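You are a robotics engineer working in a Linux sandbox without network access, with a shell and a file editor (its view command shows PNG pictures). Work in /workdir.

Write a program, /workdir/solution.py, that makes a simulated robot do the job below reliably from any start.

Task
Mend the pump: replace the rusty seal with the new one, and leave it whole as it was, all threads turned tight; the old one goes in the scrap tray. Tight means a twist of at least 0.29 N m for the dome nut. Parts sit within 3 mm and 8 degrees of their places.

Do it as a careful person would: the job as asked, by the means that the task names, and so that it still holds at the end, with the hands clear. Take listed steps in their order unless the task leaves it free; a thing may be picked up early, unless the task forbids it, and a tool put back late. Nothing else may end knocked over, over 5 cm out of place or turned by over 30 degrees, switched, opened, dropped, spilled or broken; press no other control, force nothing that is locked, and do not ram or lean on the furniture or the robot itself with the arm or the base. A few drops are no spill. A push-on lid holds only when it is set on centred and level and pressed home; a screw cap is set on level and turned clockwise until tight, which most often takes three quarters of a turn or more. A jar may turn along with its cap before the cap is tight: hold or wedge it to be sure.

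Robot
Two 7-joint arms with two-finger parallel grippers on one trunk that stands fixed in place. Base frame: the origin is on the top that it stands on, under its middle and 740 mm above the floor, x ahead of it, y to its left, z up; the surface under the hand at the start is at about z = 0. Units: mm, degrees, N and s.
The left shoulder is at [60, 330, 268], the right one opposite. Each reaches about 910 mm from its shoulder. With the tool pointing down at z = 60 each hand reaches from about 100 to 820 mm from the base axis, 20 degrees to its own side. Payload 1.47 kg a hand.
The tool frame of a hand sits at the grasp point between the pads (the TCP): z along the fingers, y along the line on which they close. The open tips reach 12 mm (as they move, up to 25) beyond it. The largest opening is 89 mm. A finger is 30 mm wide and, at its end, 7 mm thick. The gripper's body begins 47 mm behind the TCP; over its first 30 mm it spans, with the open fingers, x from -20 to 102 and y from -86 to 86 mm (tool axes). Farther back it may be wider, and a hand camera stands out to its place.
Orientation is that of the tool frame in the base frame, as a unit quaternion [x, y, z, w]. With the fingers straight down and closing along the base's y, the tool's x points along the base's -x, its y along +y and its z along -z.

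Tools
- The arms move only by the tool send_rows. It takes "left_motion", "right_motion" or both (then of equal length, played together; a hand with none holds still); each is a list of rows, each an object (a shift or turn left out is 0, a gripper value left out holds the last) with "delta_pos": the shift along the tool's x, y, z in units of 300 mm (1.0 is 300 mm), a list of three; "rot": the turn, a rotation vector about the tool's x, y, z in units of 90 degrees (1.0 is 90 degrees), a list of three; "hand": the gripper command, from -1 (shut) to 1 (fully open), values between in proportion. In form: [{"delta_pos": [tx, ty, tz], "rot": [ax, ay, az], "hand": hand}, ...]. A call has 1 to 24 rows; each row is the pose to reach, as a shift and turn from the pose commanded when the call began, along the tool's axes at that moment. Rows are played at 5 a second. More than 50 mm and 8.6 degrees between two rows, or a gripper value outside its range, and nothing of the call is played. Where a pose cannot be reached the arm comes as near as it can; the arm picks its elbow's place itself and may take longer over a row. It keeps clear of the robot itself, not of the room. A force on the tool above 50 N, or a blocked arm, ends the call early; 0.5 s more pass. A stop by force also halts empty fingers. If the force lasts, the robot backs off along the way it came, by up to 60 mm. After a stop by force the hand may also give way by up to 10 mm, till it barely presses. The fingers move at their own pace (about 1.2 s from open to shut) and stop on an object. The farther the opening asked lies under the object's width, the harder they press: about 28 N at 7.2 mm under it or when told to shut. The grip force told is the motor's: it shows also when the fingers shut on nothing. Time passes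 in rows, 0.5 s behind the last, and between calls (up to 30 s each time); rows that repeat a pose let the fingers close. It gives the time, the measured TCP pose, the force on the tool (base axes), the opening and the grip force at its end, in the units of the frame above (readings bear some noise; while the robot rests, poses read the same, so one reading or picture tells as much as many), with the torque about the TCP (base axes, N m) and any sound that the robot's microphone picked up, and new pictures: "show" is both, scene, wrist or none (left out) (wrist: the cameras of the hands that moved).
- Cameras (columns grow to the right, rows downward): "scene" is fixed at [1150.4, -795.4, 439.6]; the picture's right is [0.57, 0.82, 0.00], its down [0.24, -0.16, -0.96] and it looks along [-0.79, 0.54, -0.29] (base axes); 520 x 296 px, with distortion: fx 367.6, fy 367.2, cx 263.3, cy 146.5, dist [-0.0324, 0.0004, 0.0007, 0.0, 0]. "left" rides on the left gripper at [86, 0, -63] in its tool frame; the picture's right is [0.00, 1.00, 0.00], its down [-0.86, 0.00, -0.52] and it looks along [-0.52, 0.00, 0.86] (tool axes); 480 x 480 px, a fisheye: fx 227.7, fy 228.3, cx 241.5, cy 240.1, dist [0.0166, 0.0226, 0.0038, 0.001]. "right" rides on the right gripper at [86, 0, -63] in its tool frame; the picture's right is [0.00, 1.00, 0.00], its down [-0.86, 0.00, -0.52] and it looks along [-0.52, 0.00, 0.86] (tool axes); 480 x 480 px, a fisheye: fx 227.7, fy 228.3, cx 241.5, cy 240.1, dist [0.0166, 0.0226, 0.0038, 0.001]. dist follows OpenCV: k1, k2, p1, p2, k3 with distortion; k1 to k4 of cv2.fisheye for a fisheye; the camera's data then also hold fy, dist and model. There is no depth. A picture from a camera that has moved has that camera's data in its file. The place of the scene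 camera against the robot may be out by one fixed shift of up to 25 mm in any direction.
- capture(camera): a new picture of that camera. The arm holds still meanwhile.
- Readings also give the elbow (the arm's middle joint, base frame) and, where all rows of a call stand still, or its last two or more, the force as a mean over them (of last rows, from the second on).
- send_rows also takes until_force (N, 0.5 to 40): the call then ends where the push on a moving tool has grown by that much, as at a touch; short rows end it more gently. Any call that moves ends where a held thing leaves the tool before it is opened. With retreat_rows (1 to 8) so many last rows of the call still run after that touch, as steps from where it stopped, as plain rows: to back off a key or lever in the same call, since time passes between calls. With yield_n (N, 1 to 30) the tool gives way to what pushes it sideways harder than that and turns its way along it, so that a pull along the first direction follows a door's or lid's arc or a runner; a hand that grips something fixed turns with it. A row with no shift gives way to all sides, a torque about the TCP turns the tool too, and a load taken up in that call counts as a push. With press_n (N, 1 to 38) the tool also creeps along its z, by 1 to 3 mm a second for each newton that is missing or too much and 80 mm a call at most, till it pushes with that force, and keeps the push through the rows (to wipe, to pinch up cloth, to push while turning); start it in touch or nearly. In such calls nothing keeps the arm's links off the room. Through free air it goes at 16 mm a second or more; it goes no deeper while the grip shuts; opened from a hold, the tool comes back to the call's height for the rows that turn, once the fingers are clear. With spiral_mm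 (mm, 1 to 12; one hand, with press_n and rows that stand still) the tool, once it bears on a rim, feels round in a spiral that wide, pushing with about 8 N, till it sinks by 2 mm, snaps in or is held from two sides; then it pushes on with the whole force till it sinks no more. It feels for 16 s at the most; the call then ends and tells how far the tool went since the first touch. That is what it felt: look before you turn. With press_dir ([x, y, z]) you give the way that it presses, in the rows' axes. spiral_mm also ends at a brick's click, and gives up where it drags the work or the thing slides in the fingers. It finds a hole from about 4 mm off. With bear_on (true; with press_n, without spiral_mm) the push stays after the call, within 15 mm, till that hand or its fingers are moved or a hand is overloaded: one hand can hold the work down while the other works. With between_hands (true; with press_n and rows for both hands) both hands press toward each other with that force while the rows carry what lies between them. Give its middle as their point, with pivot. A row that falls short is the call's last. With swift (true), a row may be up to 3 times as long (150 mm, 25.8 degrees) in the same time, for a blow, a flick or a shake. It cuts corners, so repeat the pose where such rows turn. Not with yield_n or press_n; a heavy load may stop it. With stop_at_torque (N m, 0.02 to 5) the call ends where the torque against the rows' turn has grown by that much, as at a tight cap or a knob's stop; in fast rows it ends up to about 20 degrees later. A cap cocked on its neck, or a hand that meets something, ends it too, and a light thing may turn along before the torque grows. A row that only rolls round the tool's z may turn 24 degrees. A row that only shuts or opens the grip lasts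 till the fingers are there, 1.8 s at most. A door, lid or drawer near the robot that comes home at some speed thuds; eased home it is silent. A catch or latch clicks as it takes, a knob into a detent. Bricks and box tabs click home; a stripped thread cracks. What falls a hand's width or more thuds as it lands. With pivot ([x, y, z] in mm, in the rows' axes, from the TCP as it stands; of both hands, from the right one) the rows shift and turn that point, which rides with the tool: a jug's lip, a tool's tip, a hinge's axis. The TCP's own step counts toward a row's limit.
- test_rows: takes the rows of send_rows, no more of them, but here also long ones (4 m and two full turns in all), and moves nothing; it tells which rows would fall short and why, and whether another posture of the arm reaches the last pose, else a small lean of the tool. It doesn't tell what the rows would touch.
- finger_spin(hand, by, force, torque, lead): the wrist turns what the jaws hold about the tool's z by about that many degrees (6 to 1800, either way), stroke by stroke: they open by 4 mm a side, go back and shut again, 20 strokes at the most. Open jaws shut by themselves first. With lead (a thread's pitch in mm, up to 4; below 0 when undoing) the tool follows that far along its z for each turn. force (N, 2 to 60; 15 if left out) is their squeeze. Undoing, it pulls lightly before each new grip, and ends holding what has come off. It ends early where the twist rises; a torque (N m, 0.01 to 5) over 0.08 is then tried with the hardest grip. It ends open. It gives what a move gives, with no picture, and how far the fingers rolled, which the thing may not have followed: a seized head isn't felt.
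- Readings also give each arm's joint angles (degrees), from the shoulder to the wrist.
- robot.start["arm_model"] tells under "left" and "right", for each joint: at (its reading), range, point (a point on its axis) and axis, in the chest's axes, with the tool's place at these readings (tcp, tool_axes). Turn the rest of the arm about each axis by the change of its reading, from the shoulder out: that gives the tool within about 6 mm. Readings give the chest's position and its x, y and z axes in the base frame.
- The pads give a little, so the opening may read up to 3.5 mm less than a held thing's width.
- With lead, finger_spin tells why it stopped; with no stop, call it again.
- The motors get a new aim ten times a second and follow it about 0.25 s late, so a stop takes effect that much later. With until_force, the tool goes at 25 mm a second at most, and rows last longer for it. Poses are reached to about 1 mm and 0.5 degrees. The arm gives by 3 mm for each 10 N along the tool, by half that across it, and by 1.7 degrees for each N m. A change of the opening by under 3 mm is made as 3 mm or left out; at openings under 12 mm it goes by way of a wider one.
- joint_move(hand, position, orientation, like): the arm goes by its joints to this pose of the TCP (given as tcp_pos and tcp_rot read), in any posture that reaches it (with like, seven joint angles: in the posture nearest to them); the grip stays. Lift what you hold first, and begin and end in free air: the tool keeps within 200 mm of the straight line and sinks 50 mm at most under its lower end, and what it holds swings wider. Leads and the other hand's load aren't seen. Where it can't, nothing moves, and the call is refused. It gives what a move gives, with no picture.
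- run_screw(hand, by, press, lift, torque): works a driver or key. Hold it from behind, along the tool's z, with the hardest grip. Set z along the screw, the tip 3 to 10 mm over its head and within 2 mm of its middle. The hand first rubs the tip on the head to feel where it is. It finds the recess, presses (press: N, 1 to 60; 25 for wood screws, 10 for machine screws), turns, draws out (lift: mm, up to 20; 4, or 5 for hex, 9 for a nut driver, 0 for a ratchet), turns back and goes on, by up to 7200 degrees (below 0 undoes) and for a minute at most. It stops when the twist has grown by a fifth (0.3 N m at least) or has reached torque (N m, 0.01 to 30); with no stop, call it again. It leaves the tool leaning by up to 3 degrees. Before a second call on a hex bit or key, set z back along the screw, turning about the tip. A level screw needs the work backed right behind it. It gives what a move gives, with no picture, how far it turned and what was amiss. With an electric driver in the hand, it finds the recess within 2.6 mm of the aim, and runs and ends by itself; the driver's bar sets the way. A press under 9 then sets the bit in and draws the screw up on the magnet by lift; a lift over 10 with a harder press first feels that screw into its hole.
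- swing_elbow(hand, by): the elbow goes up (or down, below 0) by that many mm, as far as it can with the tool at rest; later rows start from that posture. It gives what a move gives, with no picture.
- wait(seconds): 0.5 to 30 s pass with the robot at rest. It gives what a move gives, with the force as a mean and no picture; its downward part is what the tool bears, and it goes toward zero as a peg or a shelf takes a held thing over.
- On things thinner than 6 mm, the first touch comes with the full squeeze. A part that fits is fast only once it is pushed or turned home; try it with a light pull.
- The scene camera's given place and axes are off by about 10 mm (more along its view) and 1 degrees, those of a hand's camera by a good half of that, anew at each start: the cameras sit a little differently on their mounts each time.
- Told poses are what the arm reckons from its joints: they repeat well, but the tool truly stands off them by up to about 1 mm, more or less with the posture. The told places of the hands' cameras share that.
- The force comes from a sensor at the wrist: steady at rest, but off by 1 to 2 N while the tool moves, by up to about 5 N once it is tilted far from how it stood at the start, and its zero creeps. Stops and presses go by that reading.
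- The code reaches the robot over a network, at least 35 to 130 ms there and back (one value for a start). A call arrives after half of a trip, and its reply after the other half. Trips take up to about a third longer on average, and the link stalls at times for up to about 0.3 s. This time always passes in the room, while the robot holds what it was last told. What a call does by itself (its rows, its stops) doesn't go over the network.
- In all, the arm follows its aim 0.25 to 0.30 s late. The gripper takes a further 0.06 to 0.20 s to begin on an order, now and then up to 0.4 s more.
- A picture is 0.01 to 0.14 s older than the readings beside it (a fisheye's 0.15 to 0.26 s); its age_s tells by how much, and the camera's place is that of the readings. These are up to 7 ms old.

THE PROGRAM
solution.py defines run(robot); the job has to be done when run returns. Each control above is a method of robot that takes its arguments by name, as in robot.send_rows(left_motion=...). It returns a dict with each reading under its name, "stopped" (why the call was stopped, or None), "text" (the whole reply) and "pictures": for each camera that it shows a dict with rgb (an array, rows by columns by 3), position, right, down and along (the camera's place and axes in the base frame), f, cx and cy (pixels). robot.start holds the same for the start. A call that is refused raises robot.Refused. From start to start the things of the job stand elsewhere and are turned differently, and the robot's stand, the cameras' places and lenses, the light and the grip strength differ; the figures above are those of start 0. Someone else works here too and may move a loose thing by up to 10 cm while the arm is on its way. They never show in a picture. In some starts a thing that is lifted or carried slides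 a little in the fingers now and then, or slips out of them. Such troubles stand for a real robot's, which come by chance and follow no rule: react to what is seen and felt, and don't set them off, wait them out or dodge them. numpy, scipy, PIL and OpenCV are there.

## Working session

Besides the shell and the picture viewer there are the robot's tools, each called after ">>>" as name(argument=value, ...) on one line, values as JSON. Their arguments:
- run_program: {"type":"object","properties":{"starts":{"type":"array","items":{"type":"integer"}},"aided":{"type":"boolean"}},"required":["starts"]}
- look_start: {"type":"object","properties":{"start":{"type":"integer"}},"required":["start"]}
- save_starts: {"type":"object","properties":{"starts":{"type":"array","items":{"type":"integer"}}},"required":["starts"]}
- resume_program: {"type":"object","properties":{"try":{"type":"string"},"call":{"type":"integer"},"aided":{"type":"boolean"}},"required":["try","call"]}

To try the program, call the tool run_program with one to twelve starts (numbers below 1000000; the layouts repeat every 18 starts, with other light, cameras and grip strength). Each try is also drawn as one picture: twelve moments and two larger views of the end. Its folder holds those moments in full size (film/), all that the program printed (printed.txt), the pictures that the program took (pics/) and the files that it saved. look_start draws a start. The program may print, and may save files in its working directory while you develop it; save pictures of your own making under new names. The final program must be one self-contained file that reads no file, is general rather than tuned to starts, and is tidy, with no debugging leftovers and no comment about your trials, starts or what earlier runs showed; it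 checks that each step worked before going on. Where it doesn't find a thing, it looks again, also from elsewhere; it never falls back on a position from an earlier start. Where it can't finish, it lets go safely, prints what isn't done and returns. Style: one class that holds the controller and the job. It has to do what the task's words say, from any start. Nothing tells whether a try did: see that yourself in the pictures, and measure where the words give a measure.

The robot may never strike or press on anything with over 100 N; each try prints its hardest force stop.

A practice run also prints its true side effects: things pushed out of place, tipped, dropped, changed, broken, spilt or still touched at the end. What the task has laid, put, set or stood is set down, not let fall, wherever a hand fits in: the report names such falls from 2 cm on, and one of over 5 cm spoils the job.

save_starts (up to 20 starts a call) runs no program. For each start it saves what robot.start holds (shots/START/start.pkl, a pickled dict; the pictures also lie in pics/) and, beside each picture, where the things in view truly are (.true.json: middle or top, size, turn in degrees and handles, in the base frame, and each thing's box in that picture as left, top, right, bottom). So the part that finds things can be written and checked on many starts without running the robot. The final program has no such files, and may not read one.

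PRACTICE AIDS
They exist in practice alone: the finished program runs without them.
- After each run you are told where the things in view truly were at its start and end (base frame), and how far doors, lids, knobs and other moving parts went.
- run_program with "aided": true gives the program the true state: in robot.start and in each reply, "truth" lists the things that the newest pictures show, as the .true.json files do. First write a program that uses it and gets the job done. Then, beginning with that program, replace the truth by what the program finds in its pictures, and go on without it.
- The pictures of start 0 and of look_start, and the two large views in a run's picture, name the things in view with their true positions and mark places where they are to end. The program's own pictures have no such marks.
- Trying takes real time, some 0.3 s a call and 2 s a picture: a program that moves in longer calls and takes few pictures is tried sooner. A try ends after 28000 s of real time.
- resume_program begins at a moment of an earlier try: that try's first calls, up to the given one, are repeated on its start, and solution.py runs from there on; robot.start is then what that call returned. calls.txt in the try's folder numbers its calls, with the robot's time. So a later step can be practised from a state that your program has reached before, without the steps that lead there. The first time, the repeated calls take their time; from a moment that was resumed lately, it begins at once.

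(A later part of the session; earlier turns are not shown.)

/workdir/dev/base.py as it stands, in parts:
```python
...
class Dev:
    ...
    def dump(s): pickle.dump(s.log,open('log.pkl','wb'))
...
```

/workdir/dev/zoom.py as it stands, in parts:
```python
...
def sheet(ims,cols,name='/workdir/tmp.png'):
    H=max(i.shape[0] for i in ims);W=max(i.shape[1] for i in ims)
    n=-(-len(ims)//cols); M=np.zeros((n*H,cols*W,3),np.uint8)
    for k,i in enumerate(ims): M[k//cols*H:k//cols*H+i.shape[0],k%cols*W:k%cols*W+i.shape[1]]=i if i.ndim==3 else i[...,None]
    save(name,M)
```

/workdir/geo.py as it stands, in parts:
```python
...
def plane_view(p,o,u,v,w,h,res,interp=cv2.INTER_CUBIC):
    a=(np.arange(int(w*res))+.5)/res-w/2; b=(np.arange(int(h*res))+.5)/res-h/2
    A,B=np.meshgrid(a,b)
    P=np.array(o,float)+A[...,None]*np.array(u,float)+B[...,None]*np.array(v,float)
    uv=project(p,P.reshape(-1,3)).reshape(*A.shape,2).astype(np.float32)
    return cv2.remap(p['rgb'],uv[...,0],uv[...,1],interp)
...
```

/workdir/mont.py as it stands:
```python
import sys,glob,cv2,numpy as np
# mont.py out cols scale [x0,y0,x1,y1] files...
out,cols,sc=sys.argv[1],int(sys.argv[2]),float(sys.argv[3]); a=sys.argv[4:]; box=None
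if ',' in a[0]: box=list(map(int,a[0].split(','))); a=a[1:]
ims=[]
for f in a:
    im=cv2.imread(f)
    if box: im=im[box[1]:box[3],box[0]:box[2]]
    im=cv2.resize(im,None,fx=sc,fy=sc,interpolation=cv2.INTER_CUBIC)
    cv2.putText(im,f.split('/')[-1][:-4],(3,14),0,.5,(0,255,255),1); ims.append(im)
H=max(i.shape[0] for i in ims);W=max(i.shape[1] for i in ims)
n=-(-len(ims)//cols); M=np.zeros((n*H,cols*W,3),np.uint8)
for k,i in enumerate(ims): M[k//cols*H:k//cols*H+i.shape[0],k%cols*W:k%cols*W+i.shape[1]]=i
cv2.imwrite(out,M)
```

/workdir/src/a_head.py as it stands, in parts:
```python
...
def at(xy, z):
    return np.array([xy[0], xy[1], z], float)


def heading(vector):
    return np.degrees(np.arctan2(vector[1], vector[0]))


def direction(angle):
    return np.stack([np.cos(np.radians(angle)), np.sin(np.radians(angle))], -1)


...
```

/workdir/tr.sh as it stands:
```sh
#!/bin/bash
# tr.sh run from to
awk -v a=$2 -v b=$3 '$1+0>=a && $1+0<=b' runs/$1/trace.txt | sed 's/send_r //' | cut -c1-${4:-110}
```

View /workdir/tmp.png

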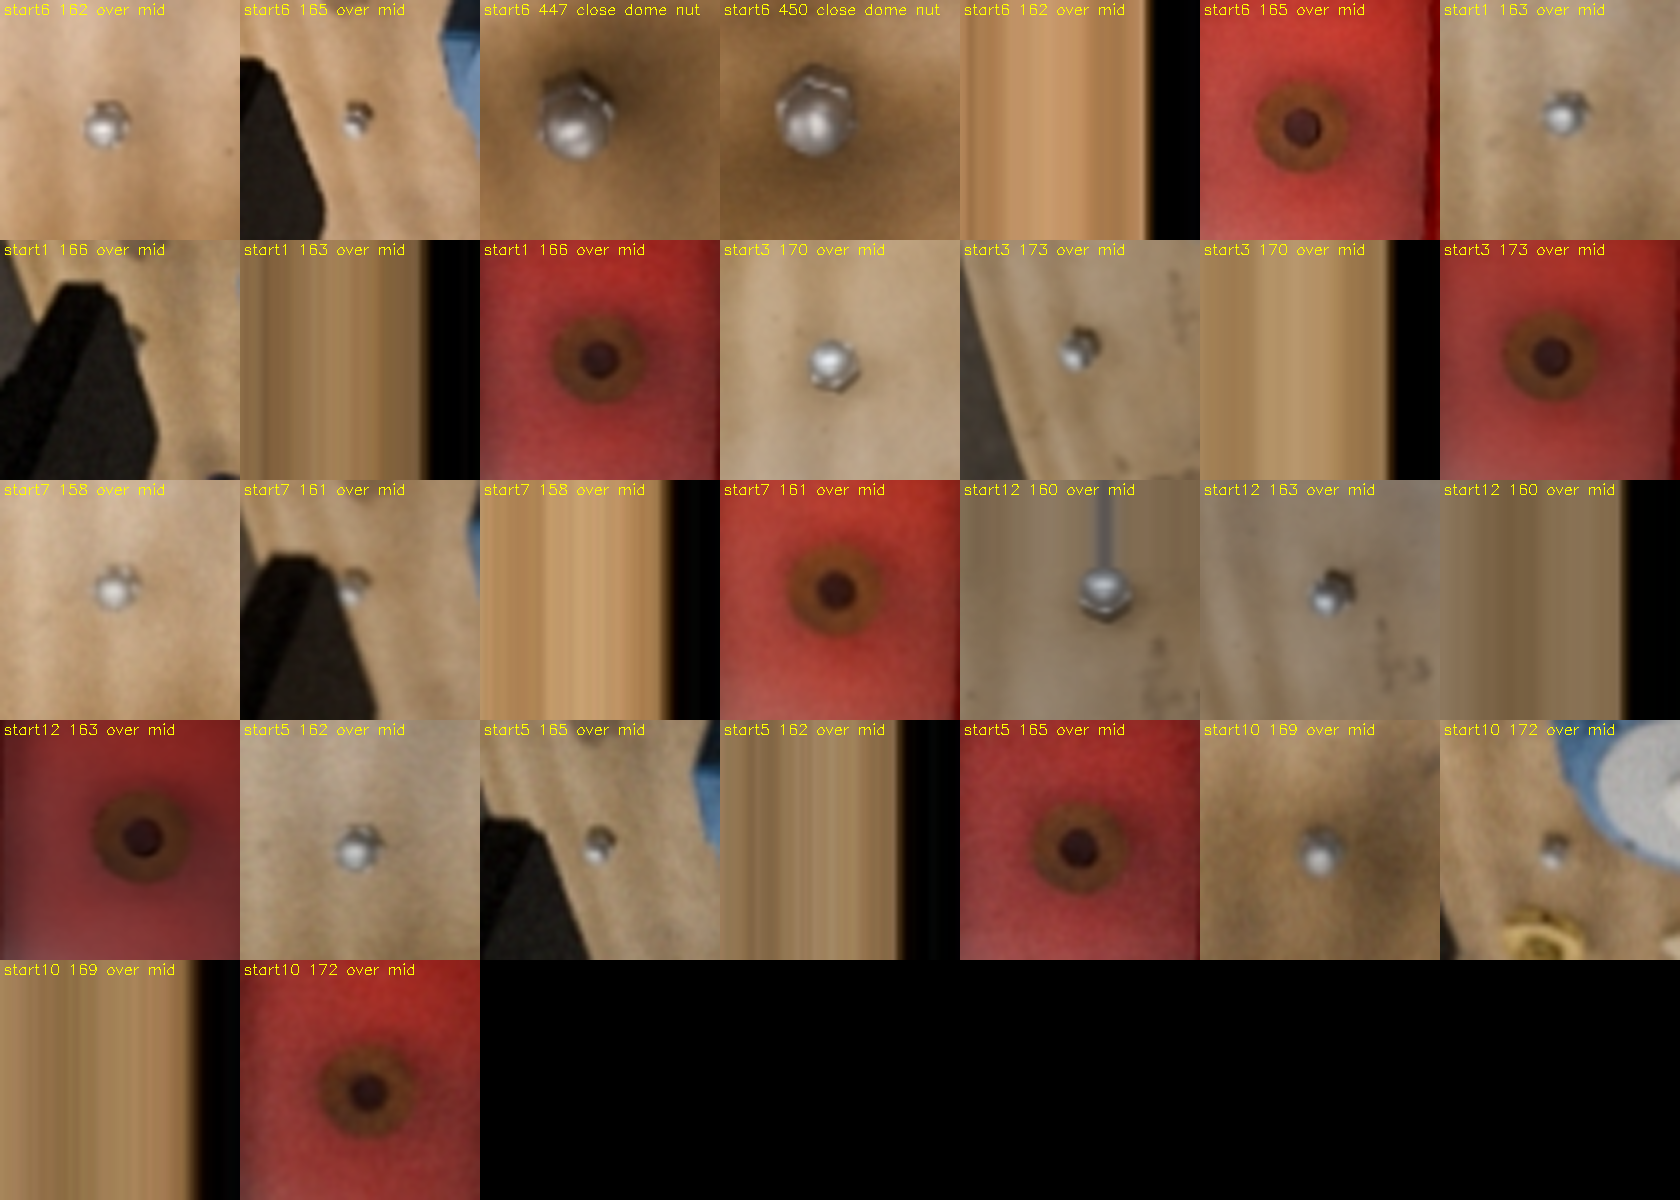

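```bash
cd /workdir && ls runs/015_start2/pics | grep png | tr '\n' ' '; ./tr.sh 016_start7 208 218 150; python3 mont.py tmp.png 4 1.0 $(ls runs/015_start2/pics/*.png | sed -n 9,11p) $(ls runs/016_start7/pics/*.png | tail -5) runs/010_start0/pics/{243,247,254,257}_right.png
```

```text
000_left.png 000_right.png 000_scene.png 007_right.png 011_right.png 015_right.png 019_right.png 023_right.png 068_right.png 074_right.png 077_right.png 088_right.png 129_right.png 163_right.png 181_right.png 186_right.png 189_right.png 194_left.png 197_left.png 201_left.png 205_left.png 208_left.png 233_right.png 236_right.png 254_right.png 303_right.png 308_right.png 311_right.png 314_right.png 318_right.png 208 474.0 r [374.5, -10.8, 25.7] y130 F [-0.2, 0.4, -0.1] Tz -0.01 w 44.9 e-54 
209 475.0 r [374.5, -10.9, 25.5] y130 F [-0.2, 0.0, -0.1] Tz 0.0 w 34.0 e-54 
210 477.3 r [374.2, -10.5, 83.2] y130 F [-0.1, 0.2, -0.2] Tz 0.0 w 34.0 e-93 
211 480.9 r [385.4, -205.9, 199.9] y142 F [0.1, -0.2, 0.3] Tz 0.0 w 0.0 e-264 U heard: thud stopped in row 16 (right hand): the held thing left the to
213 482.0 r [385.6, -205.8, 200.0] y142 F [0.1, 0.4, 0.0] Tz -0.01 w 24.8 e-264 
214 483.7 r [379.4, -90.0, 300.9] y135 F [0.0, -0.2, -0.3] Tz 0.0 w 88.8 e-221 
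215 484.7 r [379.5, -90.5, 300.4] y135 F [-0.1, -0.3, 0.0] Tz -0.01 w 88.8 e-221 
217 487.7 r [500.9, -400.0, 299.3] y135 F [0.2, -0.1, -0.1] Tz -0.01 w 88.8 e-200 
218 488.7 r [501.0, -399.4, 299.4] y135 F [0.1, 0.0, -0.1] Tz 0.0 w 88.8 e-201 
```

View /workdir/tmp.png

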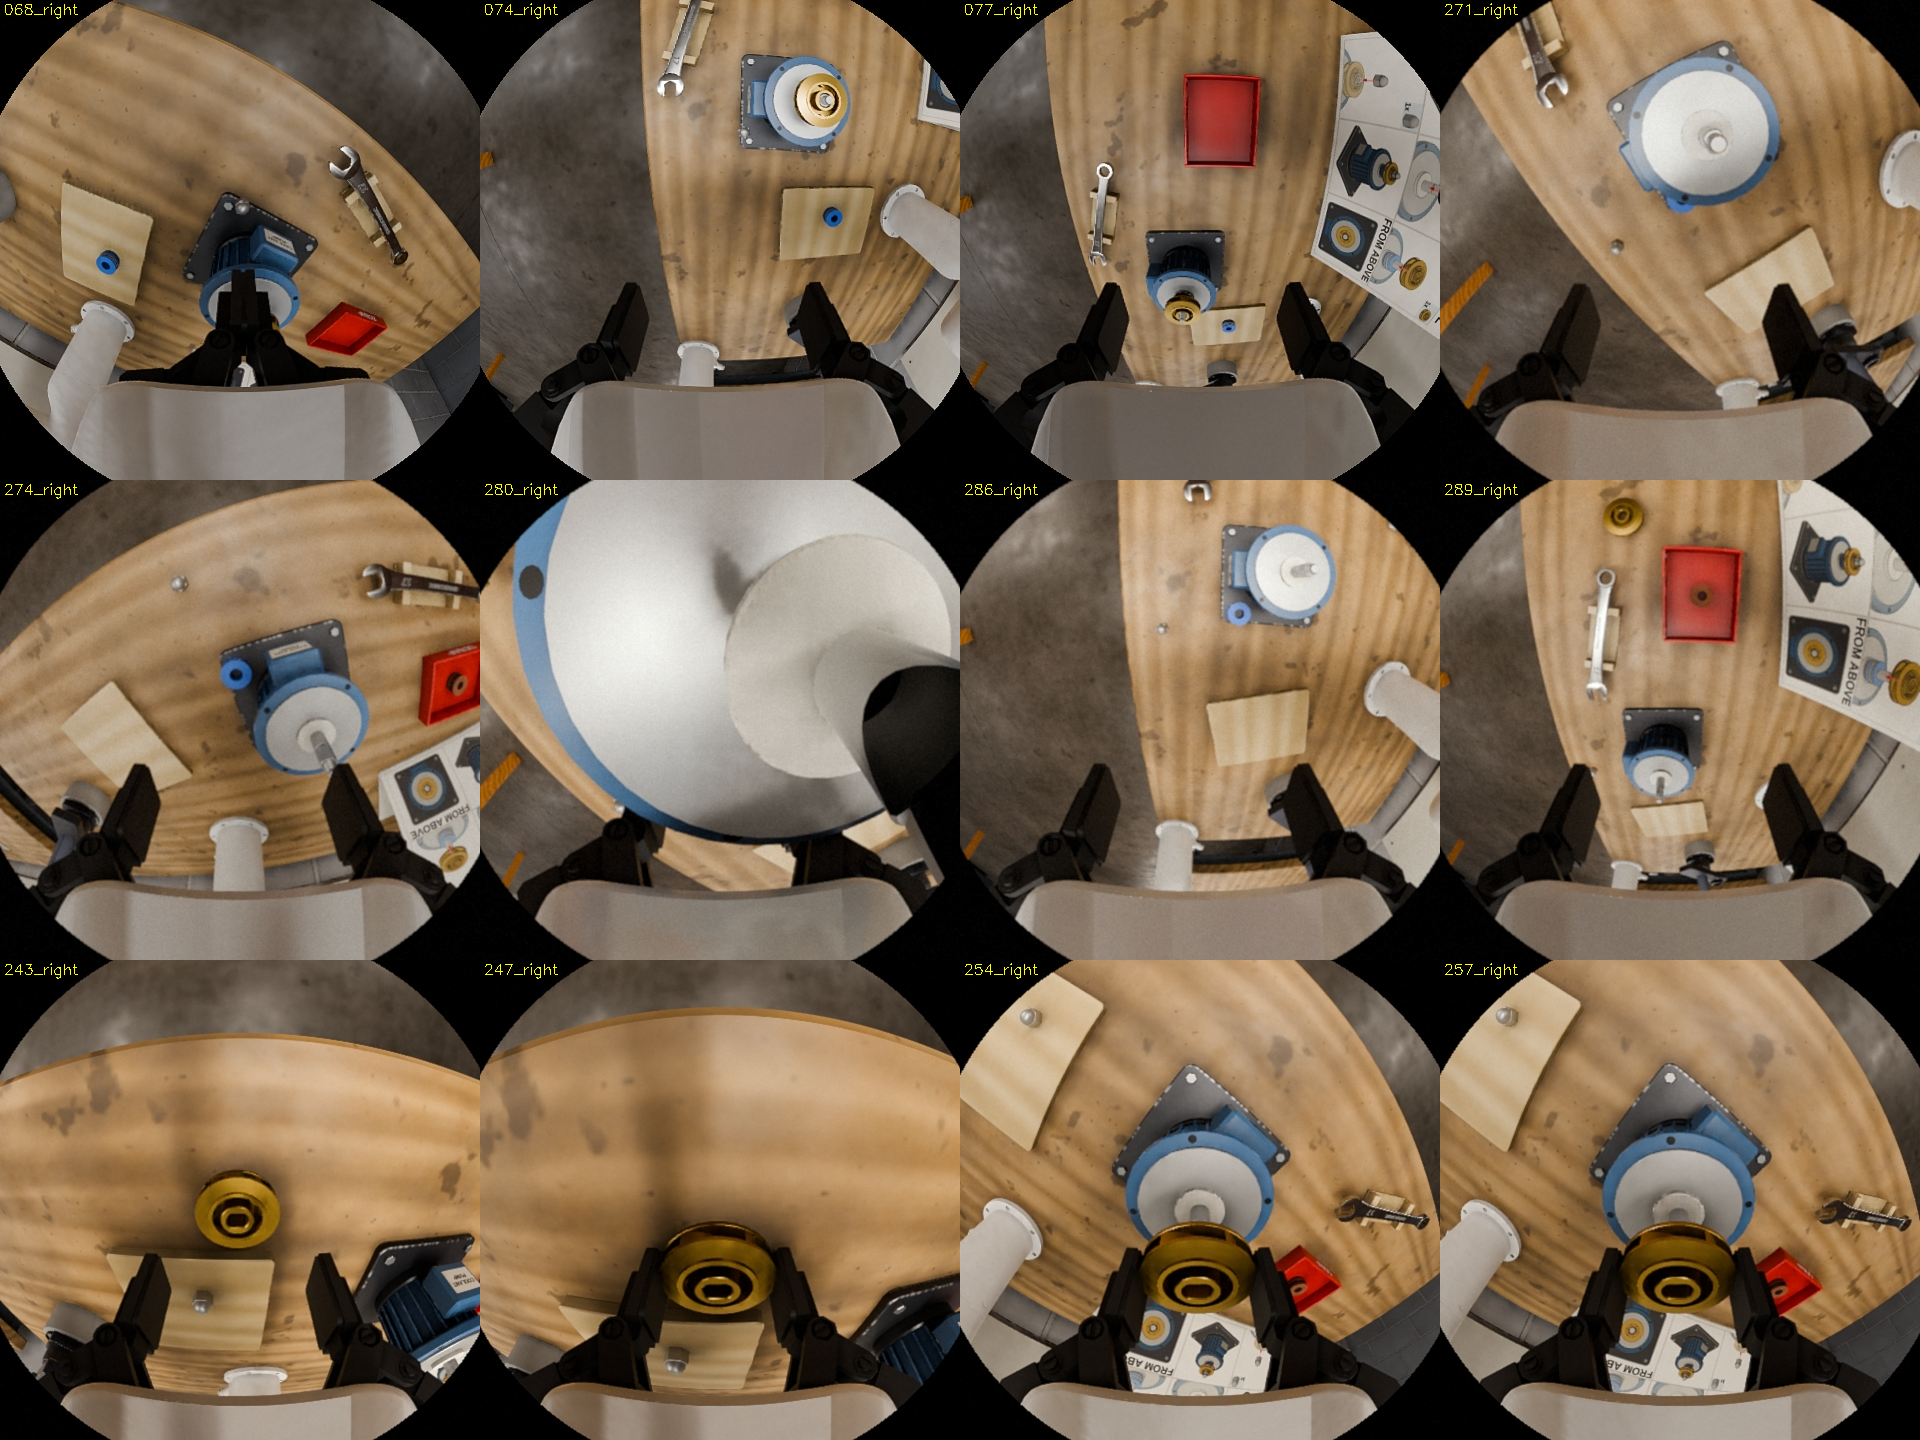

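```bash
cd /workdir && cat > dev/data.py <<'E'
import pickle,glob,json,numpy as np,cv2,os
from scipy.spatial.transform import Rotation
RUNS=[0,1,3,5,6,7,10,12]
def load(run):
    if isinstance(run,int): run='016_start%d'%run
    return pickle.load(open(f'/workdir/runs/{run}/pics.pkl','rb'))
def T(p): return {t['name']:t for t in p['truth'] or [] if 'centre' in t}
E
python3 - <<'E'
from dev.data import *
from dev.zoom import sheet
from geo import *
ims=[]
for r in (0,5,12):
    P=load(r)
    for p in P:
        if p['tag']=='calib' and 'right' in p['pictures']:
            q=p['pictures']['right']; c=T(p)['coolant pump']['centre']
            ims.append(plane_view(q,[c[0],c[1],102],[1,0,0],[0,-1,0],170,170,2.2))
            if r==0: print({k:(np.round(v,3) if k not in('rgb','model') else 0) for k,v in q.items()})
for r in (0,5,12):
    P=load(r)
    for p in P:
        if p['tag']=='calib' and 'right' in p['pictures'] and len(ims)<15:
            q=p['pictures']['right']; c=T(p)['coolant pump']['centre']
            ims.append(plane_view(q,[c[0],c[1],14],[1,0,0],[0,-1,0],250,250,1.5))
sheet(ims,5)
for r in RUNS:
    p=load(r)[1]; q=p['pictures']['right']; n=p['now']; A=Rotation.from_quat(n['right_tcp_rot']).as_matrix()
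    print(r,np.round(A.T@(np.array(q['position'])-n['right_tcp_pos']),1),np.round(A.T@q['along'],2),q['f'],q['cx'],q['cy'])
E
```

```text
{'position': array([ 339.1, -317.2,  287.7]), 'right': array([-0.812,  0.584,  0.001]), 'down': array([0.501, 0.694, 0.517]), 'along': array([ 0.302,  0.42 , -0.856]), 'f': np.float64(227.7), 'cx': np.float64(241.5), 'cy': np.float64(240.1), 'fy': np.float64(228.3), 'dist': array([0.017, 0.023, 0.004, 0.001]), 'model': 0, 'age_s': np.float64(0.219), 'rgb': 0}
{'position': array([ 459.4, -298.7,  352.1]), 'right': array([-0.588, -0.809, -0.001]), 'down': array([-0.692,  0.503,  0.518]), 'along': array([-0.418,  0.305, -0.855]), 'f': np.float64(227.7), 'cx': np.float64(241.5), 'cy': np.float64(240.1), 'fy': np.float64(228.3), 'dist': array([0.017, 0.023, 0.004, 0.001]), 'model': 0, 'age_s': np.float64(0.241), 'rgb': 0}
{'position': array([ 440.5, -177.1,  286.6]), 'right': array([ 0.806, -0.592, -0.001]), 'down': array([-0.505, -0.689,  0.521]), 'along': array([-0.309, -0.419, -0.854]), 'f': np.float64(227.7), 'cx': np.float64(241.5), 'cy': np.float64(240.1), 'fy': np.float64(228.3), 'dist': array([0.017, 0.023, 0.004, 0.001]), 'model': 0, 'age_s': np.float64(0.245), 'rgb': 0}
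0 [ 86.2  -0.1 -62.3] [-0.52  0.    0.86] 227.7 241.5 240.1
1 [ 86.3  -0.  -62.3] [-0.52 -0.    0.86] 227.7 241.5 240.1
3 [ 86.4   0.  -62.2] [-0.52 -0.    0.86] 227.7 241.5 240.1
5 [ 86.3  -0.  -62.6] [-0.51  0.    0.86] 227.7 241.5 240.1
6 [ 86.2  -0.2 -62.4] [-0.52  0.    0.86] 227.7 241.5 240.1
7 [ 86.3   0.2 -62.5] [-0.52 -0.    0.86] 227.7 241.5 240.1
10 [ 86.1  -0.1 -62.1] [-0.52  0.    0.86] 227.7 241.5 240.1
12 [ 86.4  -0.2 -62.1] [-0.52  0.    0.85] 227.7 241.5 240.1
```

View /workdir/tmp.png

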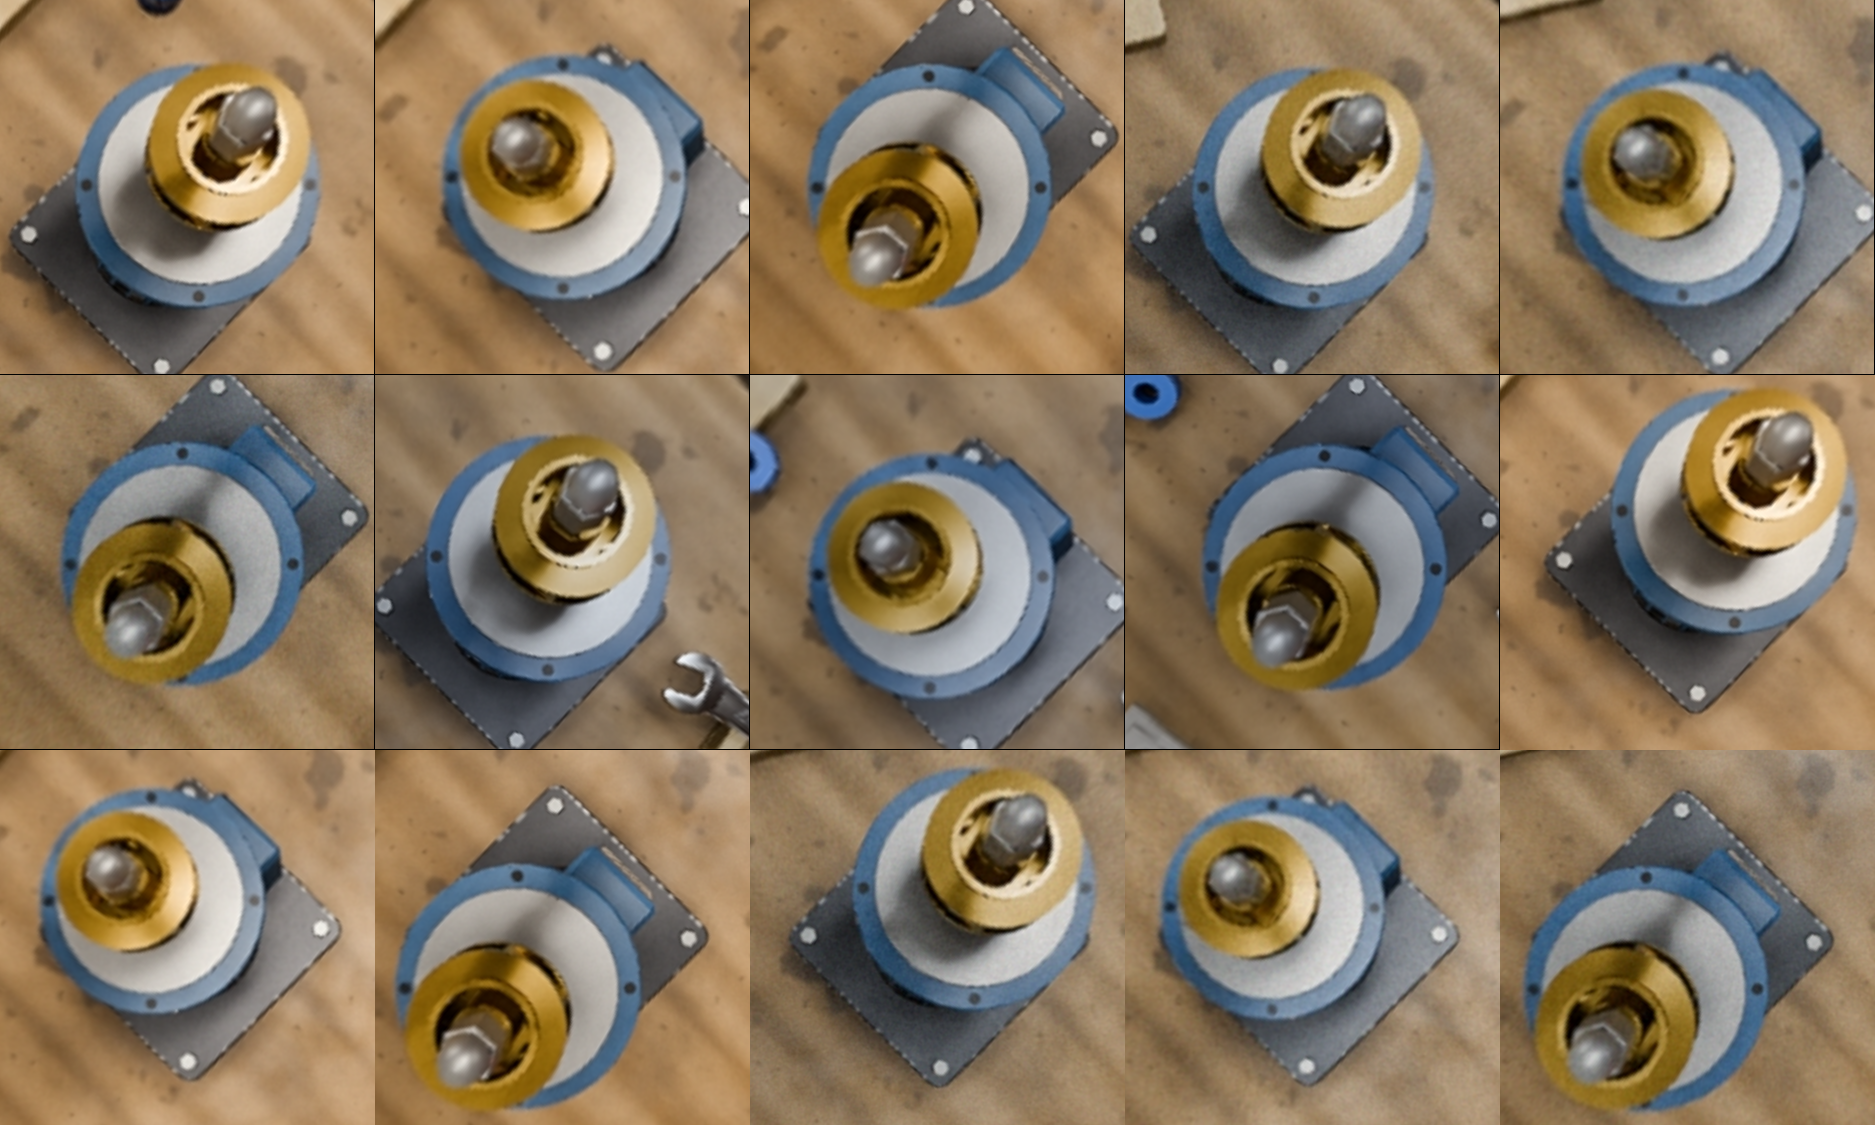

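```bash
cd /workdir && cat > src/b_vision.py <<'E'
def make_view(picture, mount):
    """A hand camera's picture with its pose put right by mount (a shift and a turn in its own axes)."""
    axes = np.array([picture["right"], picture["down"], picture["along"]], float)
    return View(picture, picture["position"] + mount[:3] @ axes,
                Rotation.from_rotvec(mount[3:], degrees=True).as_matrix() @ axes)


def project(view, points):
    lens = view.picture
    x, y, z = np.moveaxis((points - view.origin) @ view.axes.T, -1, 0)
    off = np.maximum(np.hypot(x, y), 1e-6)
    angle = np.arctan2(off, z)
    scale = angle * np.polyval([*lens["dist"][::-1], 1.0], angle ** 2) / off
    return np.stack([lens["f"] * x * scale + lens["cx"], lens["fy"] * y * scale + lens["cy"]], -1)


def sample(view, layer, points):
    """What a layer of the picture holds at a grid of points; NaN outside the picture."""
    pixels = project(view, points).astype(np.float32)
    return cv2.remap(layer, pixels[..., 0], pixels[..., 1], cv2.INTER_LINEAR, borderValue=(np.nan,) * 3)


def grid(centre, half, step):
    """A level square of points around centre."""
    span = np.arange(-half, half + step / 2, step)
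    return centre + np.stack(np.broadcast_arrays(span[:, None], span[None, :], 0.0), -1)


def blur(layer, sigma):
    return cv2.GaussianBlur(layer, (0, 0), sigma)


def peak(score):
    return np.unravel_index(np.nanargmax(score), score.shape)
E
cat > dev/cal0.py <<'E'
from dev.data import *
from collections import namedtuple
View=namedtuple('View','picture origin axes')
exec(open('src/a_head.py').read()); exec(open('src/b_vision.py').read())
def logs(p): return np.log(p['rgb'].astype(np.float32)+4)
def ring(view,centre,half,step):
    L=logs(view.picture); blue=L[...,2]-L[...,0]
    G=grid(at(centre,102),half+70,step); B=np.nan_to_num(sample(view,blue,G),nan=-.5)
    r=np.linalg.norm(grid(np.zeros(3),66,step),axis=-1)
    K=1.*((r>46.5)&(r<55)); K/=K.sum()
    for a,b in((36,44),(57,65)): k=1.*((r>a)&(r<b)); K-=.5*k/k.sum()
    S=cv2.filter2D(np.clip(B,-.1,.5),-1,K.astype(np.float32)); S[np.abs(G[...,:2]-centre).max(-1)>half]=-9
    i=peak(S); return G[i],S[i]
def spot(view,P,size,window):
    G=grid(P,window+10,.25); g=np.nan_to_num(sample(view,logs(view.picture).mean(-1),G))
    S=np.sign(size)*(blur(g,abs(size)*2.4)-blur(g,abs(size)*4.8)); S[np.linalg.norm(G-P,axis=-1)>window]=-9
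    i=peak(S); return project(view,G[i]),S[i]
def hidden(view,P,axis):
    for z,r in((20,52),(55,58),(85,66),(100,57),(126,31),(140,29),(160,10)):
        if z>P[2]+3 and np.linalg.norm((P+(view.origin-P)*(z-P[2])/(view.origin[2]-P[2]))[:2]-axis)<r+3: return True
    return False
obs=[]
for r in RUNS:
    for p in load(r):
        if p['tag']!='calib': continue
        (h,q),=p['pictures'].items(); v=make_view(q,np.zeros(6)); ax=np.array(T(p)['coolant pump']['centre'][:2])
        c,s=ring(v,ax+[7,-9],30,1.); out=[]
        for k in range(4):
            for kind,(rad,z,size,win) in enumerate(((50.5,102,-2.5,4),(87.5,14,5,10))):
                P=at(c[:2]+rad*direction(90*k),z)
                if hidden(v,P,c[:2]): continue
                uv,s2=spot(v,P,size,win); obs.append((r,h,q,ax,k,kind,uv,s2)); out.append('%d%s:%.2f'%(k,'hb'[kind],s2))
        print(r,h,(c[:2]-ax).round(1),round(s,2),*out)
keys=sorted({o[:2] for o in obs})
def res(x):
    R=[]
    for r,h,q,ax,k,kind,uv,s in obs:
        i=keys.index((r,h)); m=x[4+8*i:12+8*i]
        R.append(project(make_view(q,m[:6]),at(ax+m[6:]+x[2*kind]*direction(90*k),x[2*kind+1]))-uv)
    m=x[4:].reshape(-1,8)
    return np.r_[np.ravel(R),(m/[20,20,20,2,2,2,5,5]).ravel()]
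f=least_squares(res,np.r_[50.5,102,87.5,14,np.zeros(8*len(keys))],loss='soft_l1',f_scale=.5)
np.set_printoptions(precision=2,suppress=True,linewidth=200)
print(f.x[:4]); 
for k,m in zip(keys,f.x[4:].reshape(-1,8)): print(k,m)
e=np.linalg.norm(f.fun[:2*len(obs)].reshape(-1,2),axis=1); print(np.percentile(e,[50,90,99,100]))
E
python3 -m dev.cal0
```

```text
0 right [5. 0.] 0.29 0h:0.17 2h:0.29 2b:0.45 3h:0.20 3b:0.34
0 right [1. 5.] 0.32 0h:0.14 0b:0.19 1h:0.32 2h:0.34 3h:0.21 3b:0.29
0 right [-3.  0.] 0.36 0h:0.31 0b:0.34 1h:0.38 1b:0.30 2h:0.37
1 right [-2. -4.] 0.22 0h:0.14 2h:0.30 2b:0.42 3h:0.20 3b:0.36
1 right [ 6. -3.] 0.34 0h:0.09 0b:0.22 1h:0.33 2h:0.37 3h:0.17 3b:0.31
1 right [3. 2.] 0.23 0h:0.30 0b:0.35 1h:0.34 1b:0.30 2h:0.32
3 right [ 1. -5.] 0.26 0h:0.18 2h:0.28 2b:0.42 3h:0.20 3b:0.34
3 right [6. 1.] 0.35 0h:0.14 0b:0.19 1h:0.37 2h:0.39 3h:0.17 3b:0.27
3 right [0. 4.] 0.28 0h:0.32 0b:0.31 1h:0.33 1b:0.28 2h:0.35
5 right [ 1. -1.] 0.31 0h:0.16 2h:0.26 2b:0.41 3h:0.19 3b:0.31
5 right [-1.  1.] 0.35 0h:0.13 0b:0.18 1h:0.31 2h:0.34 3h:0.16 3b:0.26
5 right [-2. -1.] 0.35 0h:0.30 0b:0.32 1h:0.32 1b:0.29 2h:0.31
5 left [-13. -10.] 0.29 1h:0.18 2h:0.24 2b:0.41 3h:0.34 3b:0.40
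5 left [ 11. -12.] 0.35 0h:0.16 0b:0.19 1h:0.36 2h:0.36 3h:0.19 3b:0.24
5 left [11. 11.] 0.34 0h:0.24 0b:0.26 1h:0.31 1b:0.32 3h:0.49
6 right [ 4. -4.] 0.27 0h:0.18 2h:0.27 2b:0.41 3h:0.20 3b:0.34
6 right [5. 4.] 0.33 0h:0.13 0b:0.18 1h:0.31 2h:0.41 3h:0.17 3b:0.26
6 right [-3.  4.] 0.3 0h:0.32 0b:0.31 1h:0.36 1b:0.29 2h:0.33
7 right [-1. -5.] 0.25 0h:0.15 2h:0.26 2b:0.38 3h:0.17 3b:0.30
7 right [ 6. -2.] 0.3 0h:0.11 0b:0.17 1h:0.27 2h:0.30 3h:0.15 3b:0.23
7 right [1. 4.] 0.3 0h:0.28 0b:0.29 1h:0.28 1b:0.24 2h:0.28
10 right [1. 3.] 0.3 0h:0.16 2h:0.24 2b:0.44 3h:0.18 3b:0.33
10 right [-5.  2.] 0.31 0h:0.11 0b:0.19 1h:0.25 2h:0.25 3h:0.16 3b:0.28
10 right [-2. -5.] 0.34 0h:0.29 0b:0.35 1h:0.35 1b:0.30 2h:0.28
10 left [-1.  1.] 0.33 1h:0.18 2h:0.20 2b:0.41 3h:0.29 3b:0.40
10 left [1. 0.] 0.39 0h:0.14 0b:0.21 1h:0.27 2h:0.30 3h:0.18 3b:0.27
10 left [2. 0.] 0.39 0h:0.29 0b:0.29 1h:0.31 1b:0.36 3h:0.38
12 right [-7.  1.] 0.3 0h:0.19 2h:0.28 2b:0.42 3h:0.19 3b:0.33
12 right [-3. -6.] 0.35 0h:0.14 0b:0.19 1h:0.35 2h:0.38 3h:0.17 3b:0.28
12 right [ 6. -2.] 0.33 0h:0.34 0b:0.35 1h:0.39 1b:0.29 2h:0.36
12 left [-6. -5.] 0.39 1h:0.18 2h:0.25 2b:0.36 3h:0.32 3b:0.41
12 left [ 4. -6.] 0.36 0h:0.15 0b:0.20 1h:0.30 2h:0.35 3h:0.19 3b:0.27
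12 left [6. 4.] 0.45 0h:0.25 0b:0.28 1h:0.30 1b:0.34 3h:0.44
[50.77 95.35 88.07 11.85]
(0, 'right') [ 2.16 -6.83  2.35  0.24 -0.29 -0.2   0.77  0.19]
(1, 'right') [-0.12  3.41 -7.11  0.03  0.04 -0.18  0.33 -1.11]
(3, 'right') [ 1.34  1.18 -3.33  0.13 -0.39 -0.16 -0.13 -0.11]
(5, 'left') [ 3.33  9.7   1.03  0.3  -0.19  0.09 -1.15 -0.48]
(5, 'right') [ 0.9  -2.45  1.8  -0.49 -0.06  0.06 -0.75 -0.82]
(6, 'right') [ 5.13  0.97 -2.72 -0.45  0.09 -0.49  0.31  0.02]
(7, 'right') [-1.06  0.4  -0.22  0.43 -0.71  0.07 -0.24 -0.7 ]
(10, 'left') [-0.81 -1.   -5.12 -0.19 -0.01 -0.08  0.5   0.19]
(10, 'right') [-2.86 -7.84  5.84 -0.13 -0.52  0.3  -0.37 -0.71]
(12, 'left') [ 1.28  2.62  9.22 -0.11  0.08  0.26  0.2  -0.29]
(12, 'right') [-5.86 -2.4   6.17  0.07 -0.04  0.56 -0.4  -0.38]
[0.23 0.42 0.77 0.9 ]
```

```bash
cd /workdir && cat >> dev/cal0.py <<'E'
pickle.dump({k:m[:6] for k,m in zip(keys,f.x[4:].reshape(-1,8))},open('dev/mounts.pkl','wb'))
E
sed -i 's/^def res(x):/def res(x):\n    x=x.copy(); x[3]=14./' dev/cal0.py && python3 -m dev.cal0 | tail -13 | head -1 && cat > dev/col0.py <<'E'
from dev.data import *
from collections import namedtuple
View=namedtuple('View','picture origin axes')
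exec(open('src/a_head.py').read()); exec(open('src/b_vision.py').read())
np.set_printoptions(precision=2,suppress=True,linewidth=200)
M=pickle.load(open('dev/mounts.pkl','rb'))
for r in (0,6,12):
    for p in load(r)[1:16]:
        (h,q),=p['pictures'].items(); v=make_view(q,M[r,h]); t=T(p)
        if 'coolant pump' not in t: continue
        ax=np.array(t['coolant pump']['centre'][:2]); L=np.log(q['rgb'].astype(np.float32)+1)
        def med(P):
            x=sample(v,L,P[None])[0]; x=x[np.isfinite(x[:,0])]
            if len(x)<3: return np.zeros(3)
            return np.array([np.exp(np.median(x[:,1])),np.median(x[:,0]-x[:,1]),np.median(x[:,2]-x[:,1])])
        a=heading(v.origin[:2]-ax)+np.linspace(-40,40,30)
        cir=lambda c,r,z,a=np.arange(0,360,10.):np.c_[c+r*direction(a),np.full(len(a),z)]
        print(r,p['n'],p['tag'][:9].ljust(9),'disc',med(cir(ax,41,100,a)),'flange',med(cir(ax,51,97,a)),'wood',med(cir(ax,170,0.)),'body',q['rgb'][455:470,220:260].mean((0,1)).round(), 'mean',q['rgb'].mean((0,1)).round())
E
python3 -m dev.col0
```

```text
[50.69 97.4  87.95 36.96]
0 5 calib     disc [151.94   0.04  -0.06] flange [83.06 -0.34  0.24] wood [142.09   0.24  -0.37] body [170. 158. 143.] mean [123.  98.  73.]
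0 8 calib     disc [222.87   0.02  -0.03] flange [157.46  -0.09   0.08] wood [148.22   0.23  -0.35] body [143. 125. 111.] mean [127. 105.  83.]
0 11 calib     disc [180.54   0.03  -0.04] flange [117.23  -0.24   0.19] wood [136.54   0.26  -0.41] body [163. 150. 137.] mean [137. 112.  86.]
0 14 over ref  disc [239.02   0.02  -0.03] flange [179.88  -0.06   0.06] wood [153.74   0.24  -0.38] body [143. 127. 114.] mean [123. 104.  81.]
0 17 over ref  disc [149.15   0.04  -0.05] flange [113.69  -0.38   0.24] wood [138.93   0.22  -0.34] body [120. 107.  94.] mean [117.  96.  76.]
0 68 pump      disc [201.95   0.03  -0.04] flange [135.2   -0.17   0.15] wood [143.98   0.24  -0.37] body [143. 124. 107.] mean [124. 101.  78.]
0 89 setback   disc [185.38   0.03  -0.04] flange [124.16  -0.25   0.19] wood [146.86   0.24  -0.37] body [144. 127. 110.] mean [123. 101.  78.]
0 94 over lost disc [225.66   0.02  -0.03] flange [173.1   -0.07   0.06] wood [140.79   0.25  -0.4 ] body [137. 122. 109.] mean [117.  98.  77.]
0 97 over lost disc [162.7    0.04  -0.05] flange [119.28  -0.37   0.24] wood [146.71   0.22  -0.34] body [127. 114.  99.] mean [123. 101.  80.]
0 117 setback   disc [181.95   0.03  -0.04] flange [120.11  -0.25   0.19] wood [140.54   0.24  -0.37] body [140. 123. 107.] mean [121.  99.  76.]
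0 122 over lost disc [227.85   0.02  -0.03] flange [173.42  -0.06   0.06] wood [142.82   0.25  -0.4 ] body [137. 122. 108.] mean [118.  99.  78.]
0 125 over lost disc [154.62   0.04  -0.05] flange [114.8   -0.38   0.24] wood [140.5    0.22  -0.34] body [123. 109.  95.] mean [119.  98.  77.]
0 150 setback   disc [174.97   0.03  -0.04] flange [118.71  -0.26   0.19] wood [138.78   0.24  -0.37] body [139. 122. 106.] mean [120.  98.  75.]
0 155 over lost disc [211.66   0.02  -0.03] flange [161.63  -0.06   0.07] wood [131.74   0.25  -0.41] body [128. 113. 101.] mean [109.  91.  71.]
0 158 over lost disc [165.64   0.04  -0.05] flange [124.38  -0.37   0.24] wood [152.61   0.22  -0.34] body [132. 118. 103.] mean [127. 105.  83.]
6 5 calib     disc [128.66   0.06  -0.04] flange [79.24 -0.4   0.28] wood [143.16   0.25  -0.35] body [176. 162. 151.] mean [127. 101.  79.]
6 8 calib     disc [233.9    0.03  -0.02] flange [170.26  -0.05   0.08] wood [152.99   0.23  -0.3 ] body [156. 138. 127.] mean [133. 110.  92.]
6 11 calib     disc [186.59   0.04  -0.02] flange [124.    -0.21   0.2 ] wood [137.47   0.26  -0.37] body [179. 167. 160.] mean [137. 112.  89.]
6 14 over ref  disc [239.7    0.03  -0.02] flange [182.27  -0.04   0.07] wood [158.97   0.24  -0.32] body [154. 137. 127.] mean [126. 106.  87.]
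6 17 over ref  disc [170.83   0.05  -0.02] flange [123.89  -0.35   0.26] wood [155.94   0.22  -0.29] body [138. 123. 112.] mean [130. 107.  90.]
6 73 pump      disc [219.04   0.03  -0.02] flange [150.34  -0.12   0.14] wood [155.81   0.24  -0.33] body [160. 139. 127.] mean [134. 110.  89.]
6 109 pump      disc [203.34   0.03  -0.02] flange [146.35  -0.12   0.13] wood [141.59   0.24  -0.32] body [146. 127. 116.] mean [122. 100.  82.]
6 142 tray      disc [186.64   0.03  -0.01] flange [134.15  -0.15   0.15] wood [42.5   0.25 -0.3 ] body [126. 110.  98.] mean [123.  97.  78.]
6 158 pump      disc [183.7    0.03  -0.02] flange [130.74  -0.12   0.14] wood [129.28   0.24  -0.33] body [134. 116. 105.] mean [113.  93.  76.]
6 162 over mid  disc [244.03   0.03  -0.02] flange [185.04  -0.04   0.07] wood [155.05   0.24  -0.34] body [152. 135. 125.] mean [125. 105.  86.]
6 165 over mid  disc [185.47   0.04  -0.02] flange [131.93  -0.29   0.23] wood [148.66   0.22  -0.27] body [133. 118. 107.] mean [124. 103.  86.]
6 168 close new disc [234.11   0.03  -0.02] flange [169.65  -0.04   0.08] wood [140.44   0.25  -0.37] body [149. 133. 121.] mean [131. 111.  92.]
6 171 close new disc [180.89   0.04  -0.02] flange [129.83  -0.3    0.24] wood [126.43   0.28  -0.39] body [154. 140. 132.] mean [125. 103.  83.]
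6 193 close new disc [0. 0. 0.] flange [0. 0. 0.] wood [99.76  0.31 -0.44] body [155. 134. 117.] mean [119.  97.  75.]
6 196 close new disc [19.01  0.13 -0.09] flange [28.68  0.12 -0.1 ] wood [125.64   0.24  -0.35] body [162. 151. 145.] mean [108.  88.  68.]
12 5 calib     disc [125.89  -0.03   0.04] flange [73.69 -0.4   0.32] wood [121.62   0.17  -0.26] body [156. 154. 153.] mean [97. 83. 69.]
12 8 calib     disc [196.    -0.03   0.03] flange [140.7   -0.14   0.16] wood [122.94   0.17  -0.26] body [120. 114. 111.] mean [98. 87. 77.]
12 11 calib     disc [153.91  -0.03   0.04] flange [100.75  -0.32   0.28] wood [115.55   0.19  -0.31] body [114. 107. 103.] mean [107.  93.  79.]
12 14 over ref  disc [207.75  -0.03   0.03] flange [157.87  -0.12   0.14] wood [131.69   0.17  -0.28] body [127. 123. 121.] mean [97. 88. 77.]
12 17 over ref  disc [145.57  -0.03   0.04] flange [108.65  -0.47   0.33] wood [129.25   0.16  -0.25] body [105. 100.  97.] mean [96. 85. 76.]
12 73 pump      disc [172.53  -0.03   0.04] flange [113.8   -0.24   0.23] wood [114.29   0.18  -0.28] body [115. 108. 104.] mean [91. 80. 69.]
12 110 pump      disc [180.16  -0.03   0.04] flange [125.23  -0.24   0.23] wood [119.27   0.18  -0.28] body [121. 114. 109.] mean [96. 85. 74.]
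12 138 tray      disc [105.48   0.     0.02] flange [74.02 -0.19  0.18] wood [29.83  0.17 -0.24] body [97. 92. 88.] mean [96. 80. 68.]
12 156 pump      disc [173.47  -0.03   0.04] flange [120.03  -0.23   0.23] wood [111.9    0.18  -0.28] body [114. 107. 103.] mean [91. 81. 71.]
12 160 over mid  disc [187.31  -0.03   0.03] flange [138.29  -0.13   0.14] wood [112.25   0.18  -0.3 ] body [110. 106. 103.] mean [84. 76. 66.]
12 163 over mid  disc [150.27  -0.03   0.04] flange [104.75  -0.42   0.31] wood [114.72   0.16  -0.23] body [96. 91. 88.] mean [87. 77. 69.]
12 168 calib     disc [189.31   0.01   0.01] flange [100.04  -0.34   0.28] wood [117.48   0.23  -0.34] body [156. 151. 147.] mean [104.  88.  73.]
12 171 calib     disc [211.84   0.01   0.01] flange [159.35  -0.1    0.12] wood [132.07   0.21  -0.29] body [121. 110. 105.] mean [108.  93.  80.]
12 174 calib     disc [225.24   0.01   0.01] flange [144.14  -0.23   0.22] wood [140.35   0.24  -0.34] body [174. 164. 161.] mean [142. 121. 103.]
12 178 close new disc [185.66   0.01   0.02] flange [131.97  -0.43   0.3 ] wood [141.08   0.18  -0.24] body [162. 153. 146.] mean [120. 103.  84.]
```

```bash
cd /workdir && cat > dev/map0.py <<'E'
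from dev.data import *
from dev.zoom import sheet
from collections import namedtuple
import warnings; warnings.simplefilter('ignore')
View=namedtuple('View','picture origin axes')
exec(open('src/a_head.py').read()); exec(open('src/b_vision.py').read())
M=pickle.load(open('dev/mounts.pkl','rb'))
def seen(q):
    v,u=np.mgrid[:480,:480]; x=(u-q['cx'])/q['f']; y=(v-q['cy'])/q['fy']; a=np.hypot(x,y)+1e-9
    d=np.stack([x/a*np.sin(a),y/a*np.sin(a),np.cos(a)],-1)@np.array([[0,1,0],[-.86,0,-.52],[-.52,0,.86]])
    p=np.array([86,0,-63])+d*75/np.maximum(d[...,2:],1e-3)
    return (a<1.15)&((p[...,0]>30)|((abs(p[...,1])<32)&(p[...,0]>-50)))
ims=[]
for r in (0,1,6,12,5,10):
    P=[p for p in load(r) if p['tag'] in('calib','over ref') and 'right' in p['pictures']][:5]
    ax=np.array(T(P[0])['coolant pump']['centre'][:2]); V=[make_view(p['pictures']['right'],M[r,'right']) for p in P]
    W=[]
    for v in V[:3]:
        a=heading(v.origin[:2]-ax)+np.linspace(-40,40,30); W.append(np.median(sample(v,np.log(v.picture['rgb'].astype(np.float32)+3),np.c_[ax+40*direction(a),np.full(30,100.)][None])[0],0))
    W=np.mean(W,0); W-=W.mean()
    G=grid(at([420,-280],6),450,2.); S=[]
    for v in V:
        L=(np.log(v.picture['rgb'].astype(np.float32)+3)-W).astype(np.float32); L[~seen(v.picture)]=np.nan
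        s=sample(v,L,G); ray=v.origin-G; 
        for z,rad in((30,60),(60,62),(100,60),(135,32),(160,14)): s[np.linalg.norm((G+ray*(z-6)/ray[...,2:])[...,:2]-ax,axis=-1)<rad]=np.nan
        s[np.linalg.norm(ray[...,:2],axis=-1)>1.7*ray[...,2]]=np.nan
        S.append(s)
    S=np.array(S); E=np.exp(S); sat=S[...,0]-S[...,2]; hue=(E[...,1]-E[...,2])/np.maximum(E[...,0]-E[...,2],1)
    f=lambda x,a,b:cv2.applyColorMap(np.clip(np.nan_to_num((x-a)/(b-a))*255,0,255).astype(np.uint8),cv2.COLORMAP_TURBO)[...,::-1]
    ims+=[np.nan_to_num(np.nanmedian(E,0)).clip(0,255).astype(np.uint8),f(np.nanmax(sat,0),0,1),f(np.nanmedian(hue,0),.3,.9)]
sheet([cv2.resize(i,None,fx=.72,fy=.72,interpolation=cv2.INTER_AREA) for i in ims],6)
E
python3 -m dev.map0
```

```text
(no output)
```

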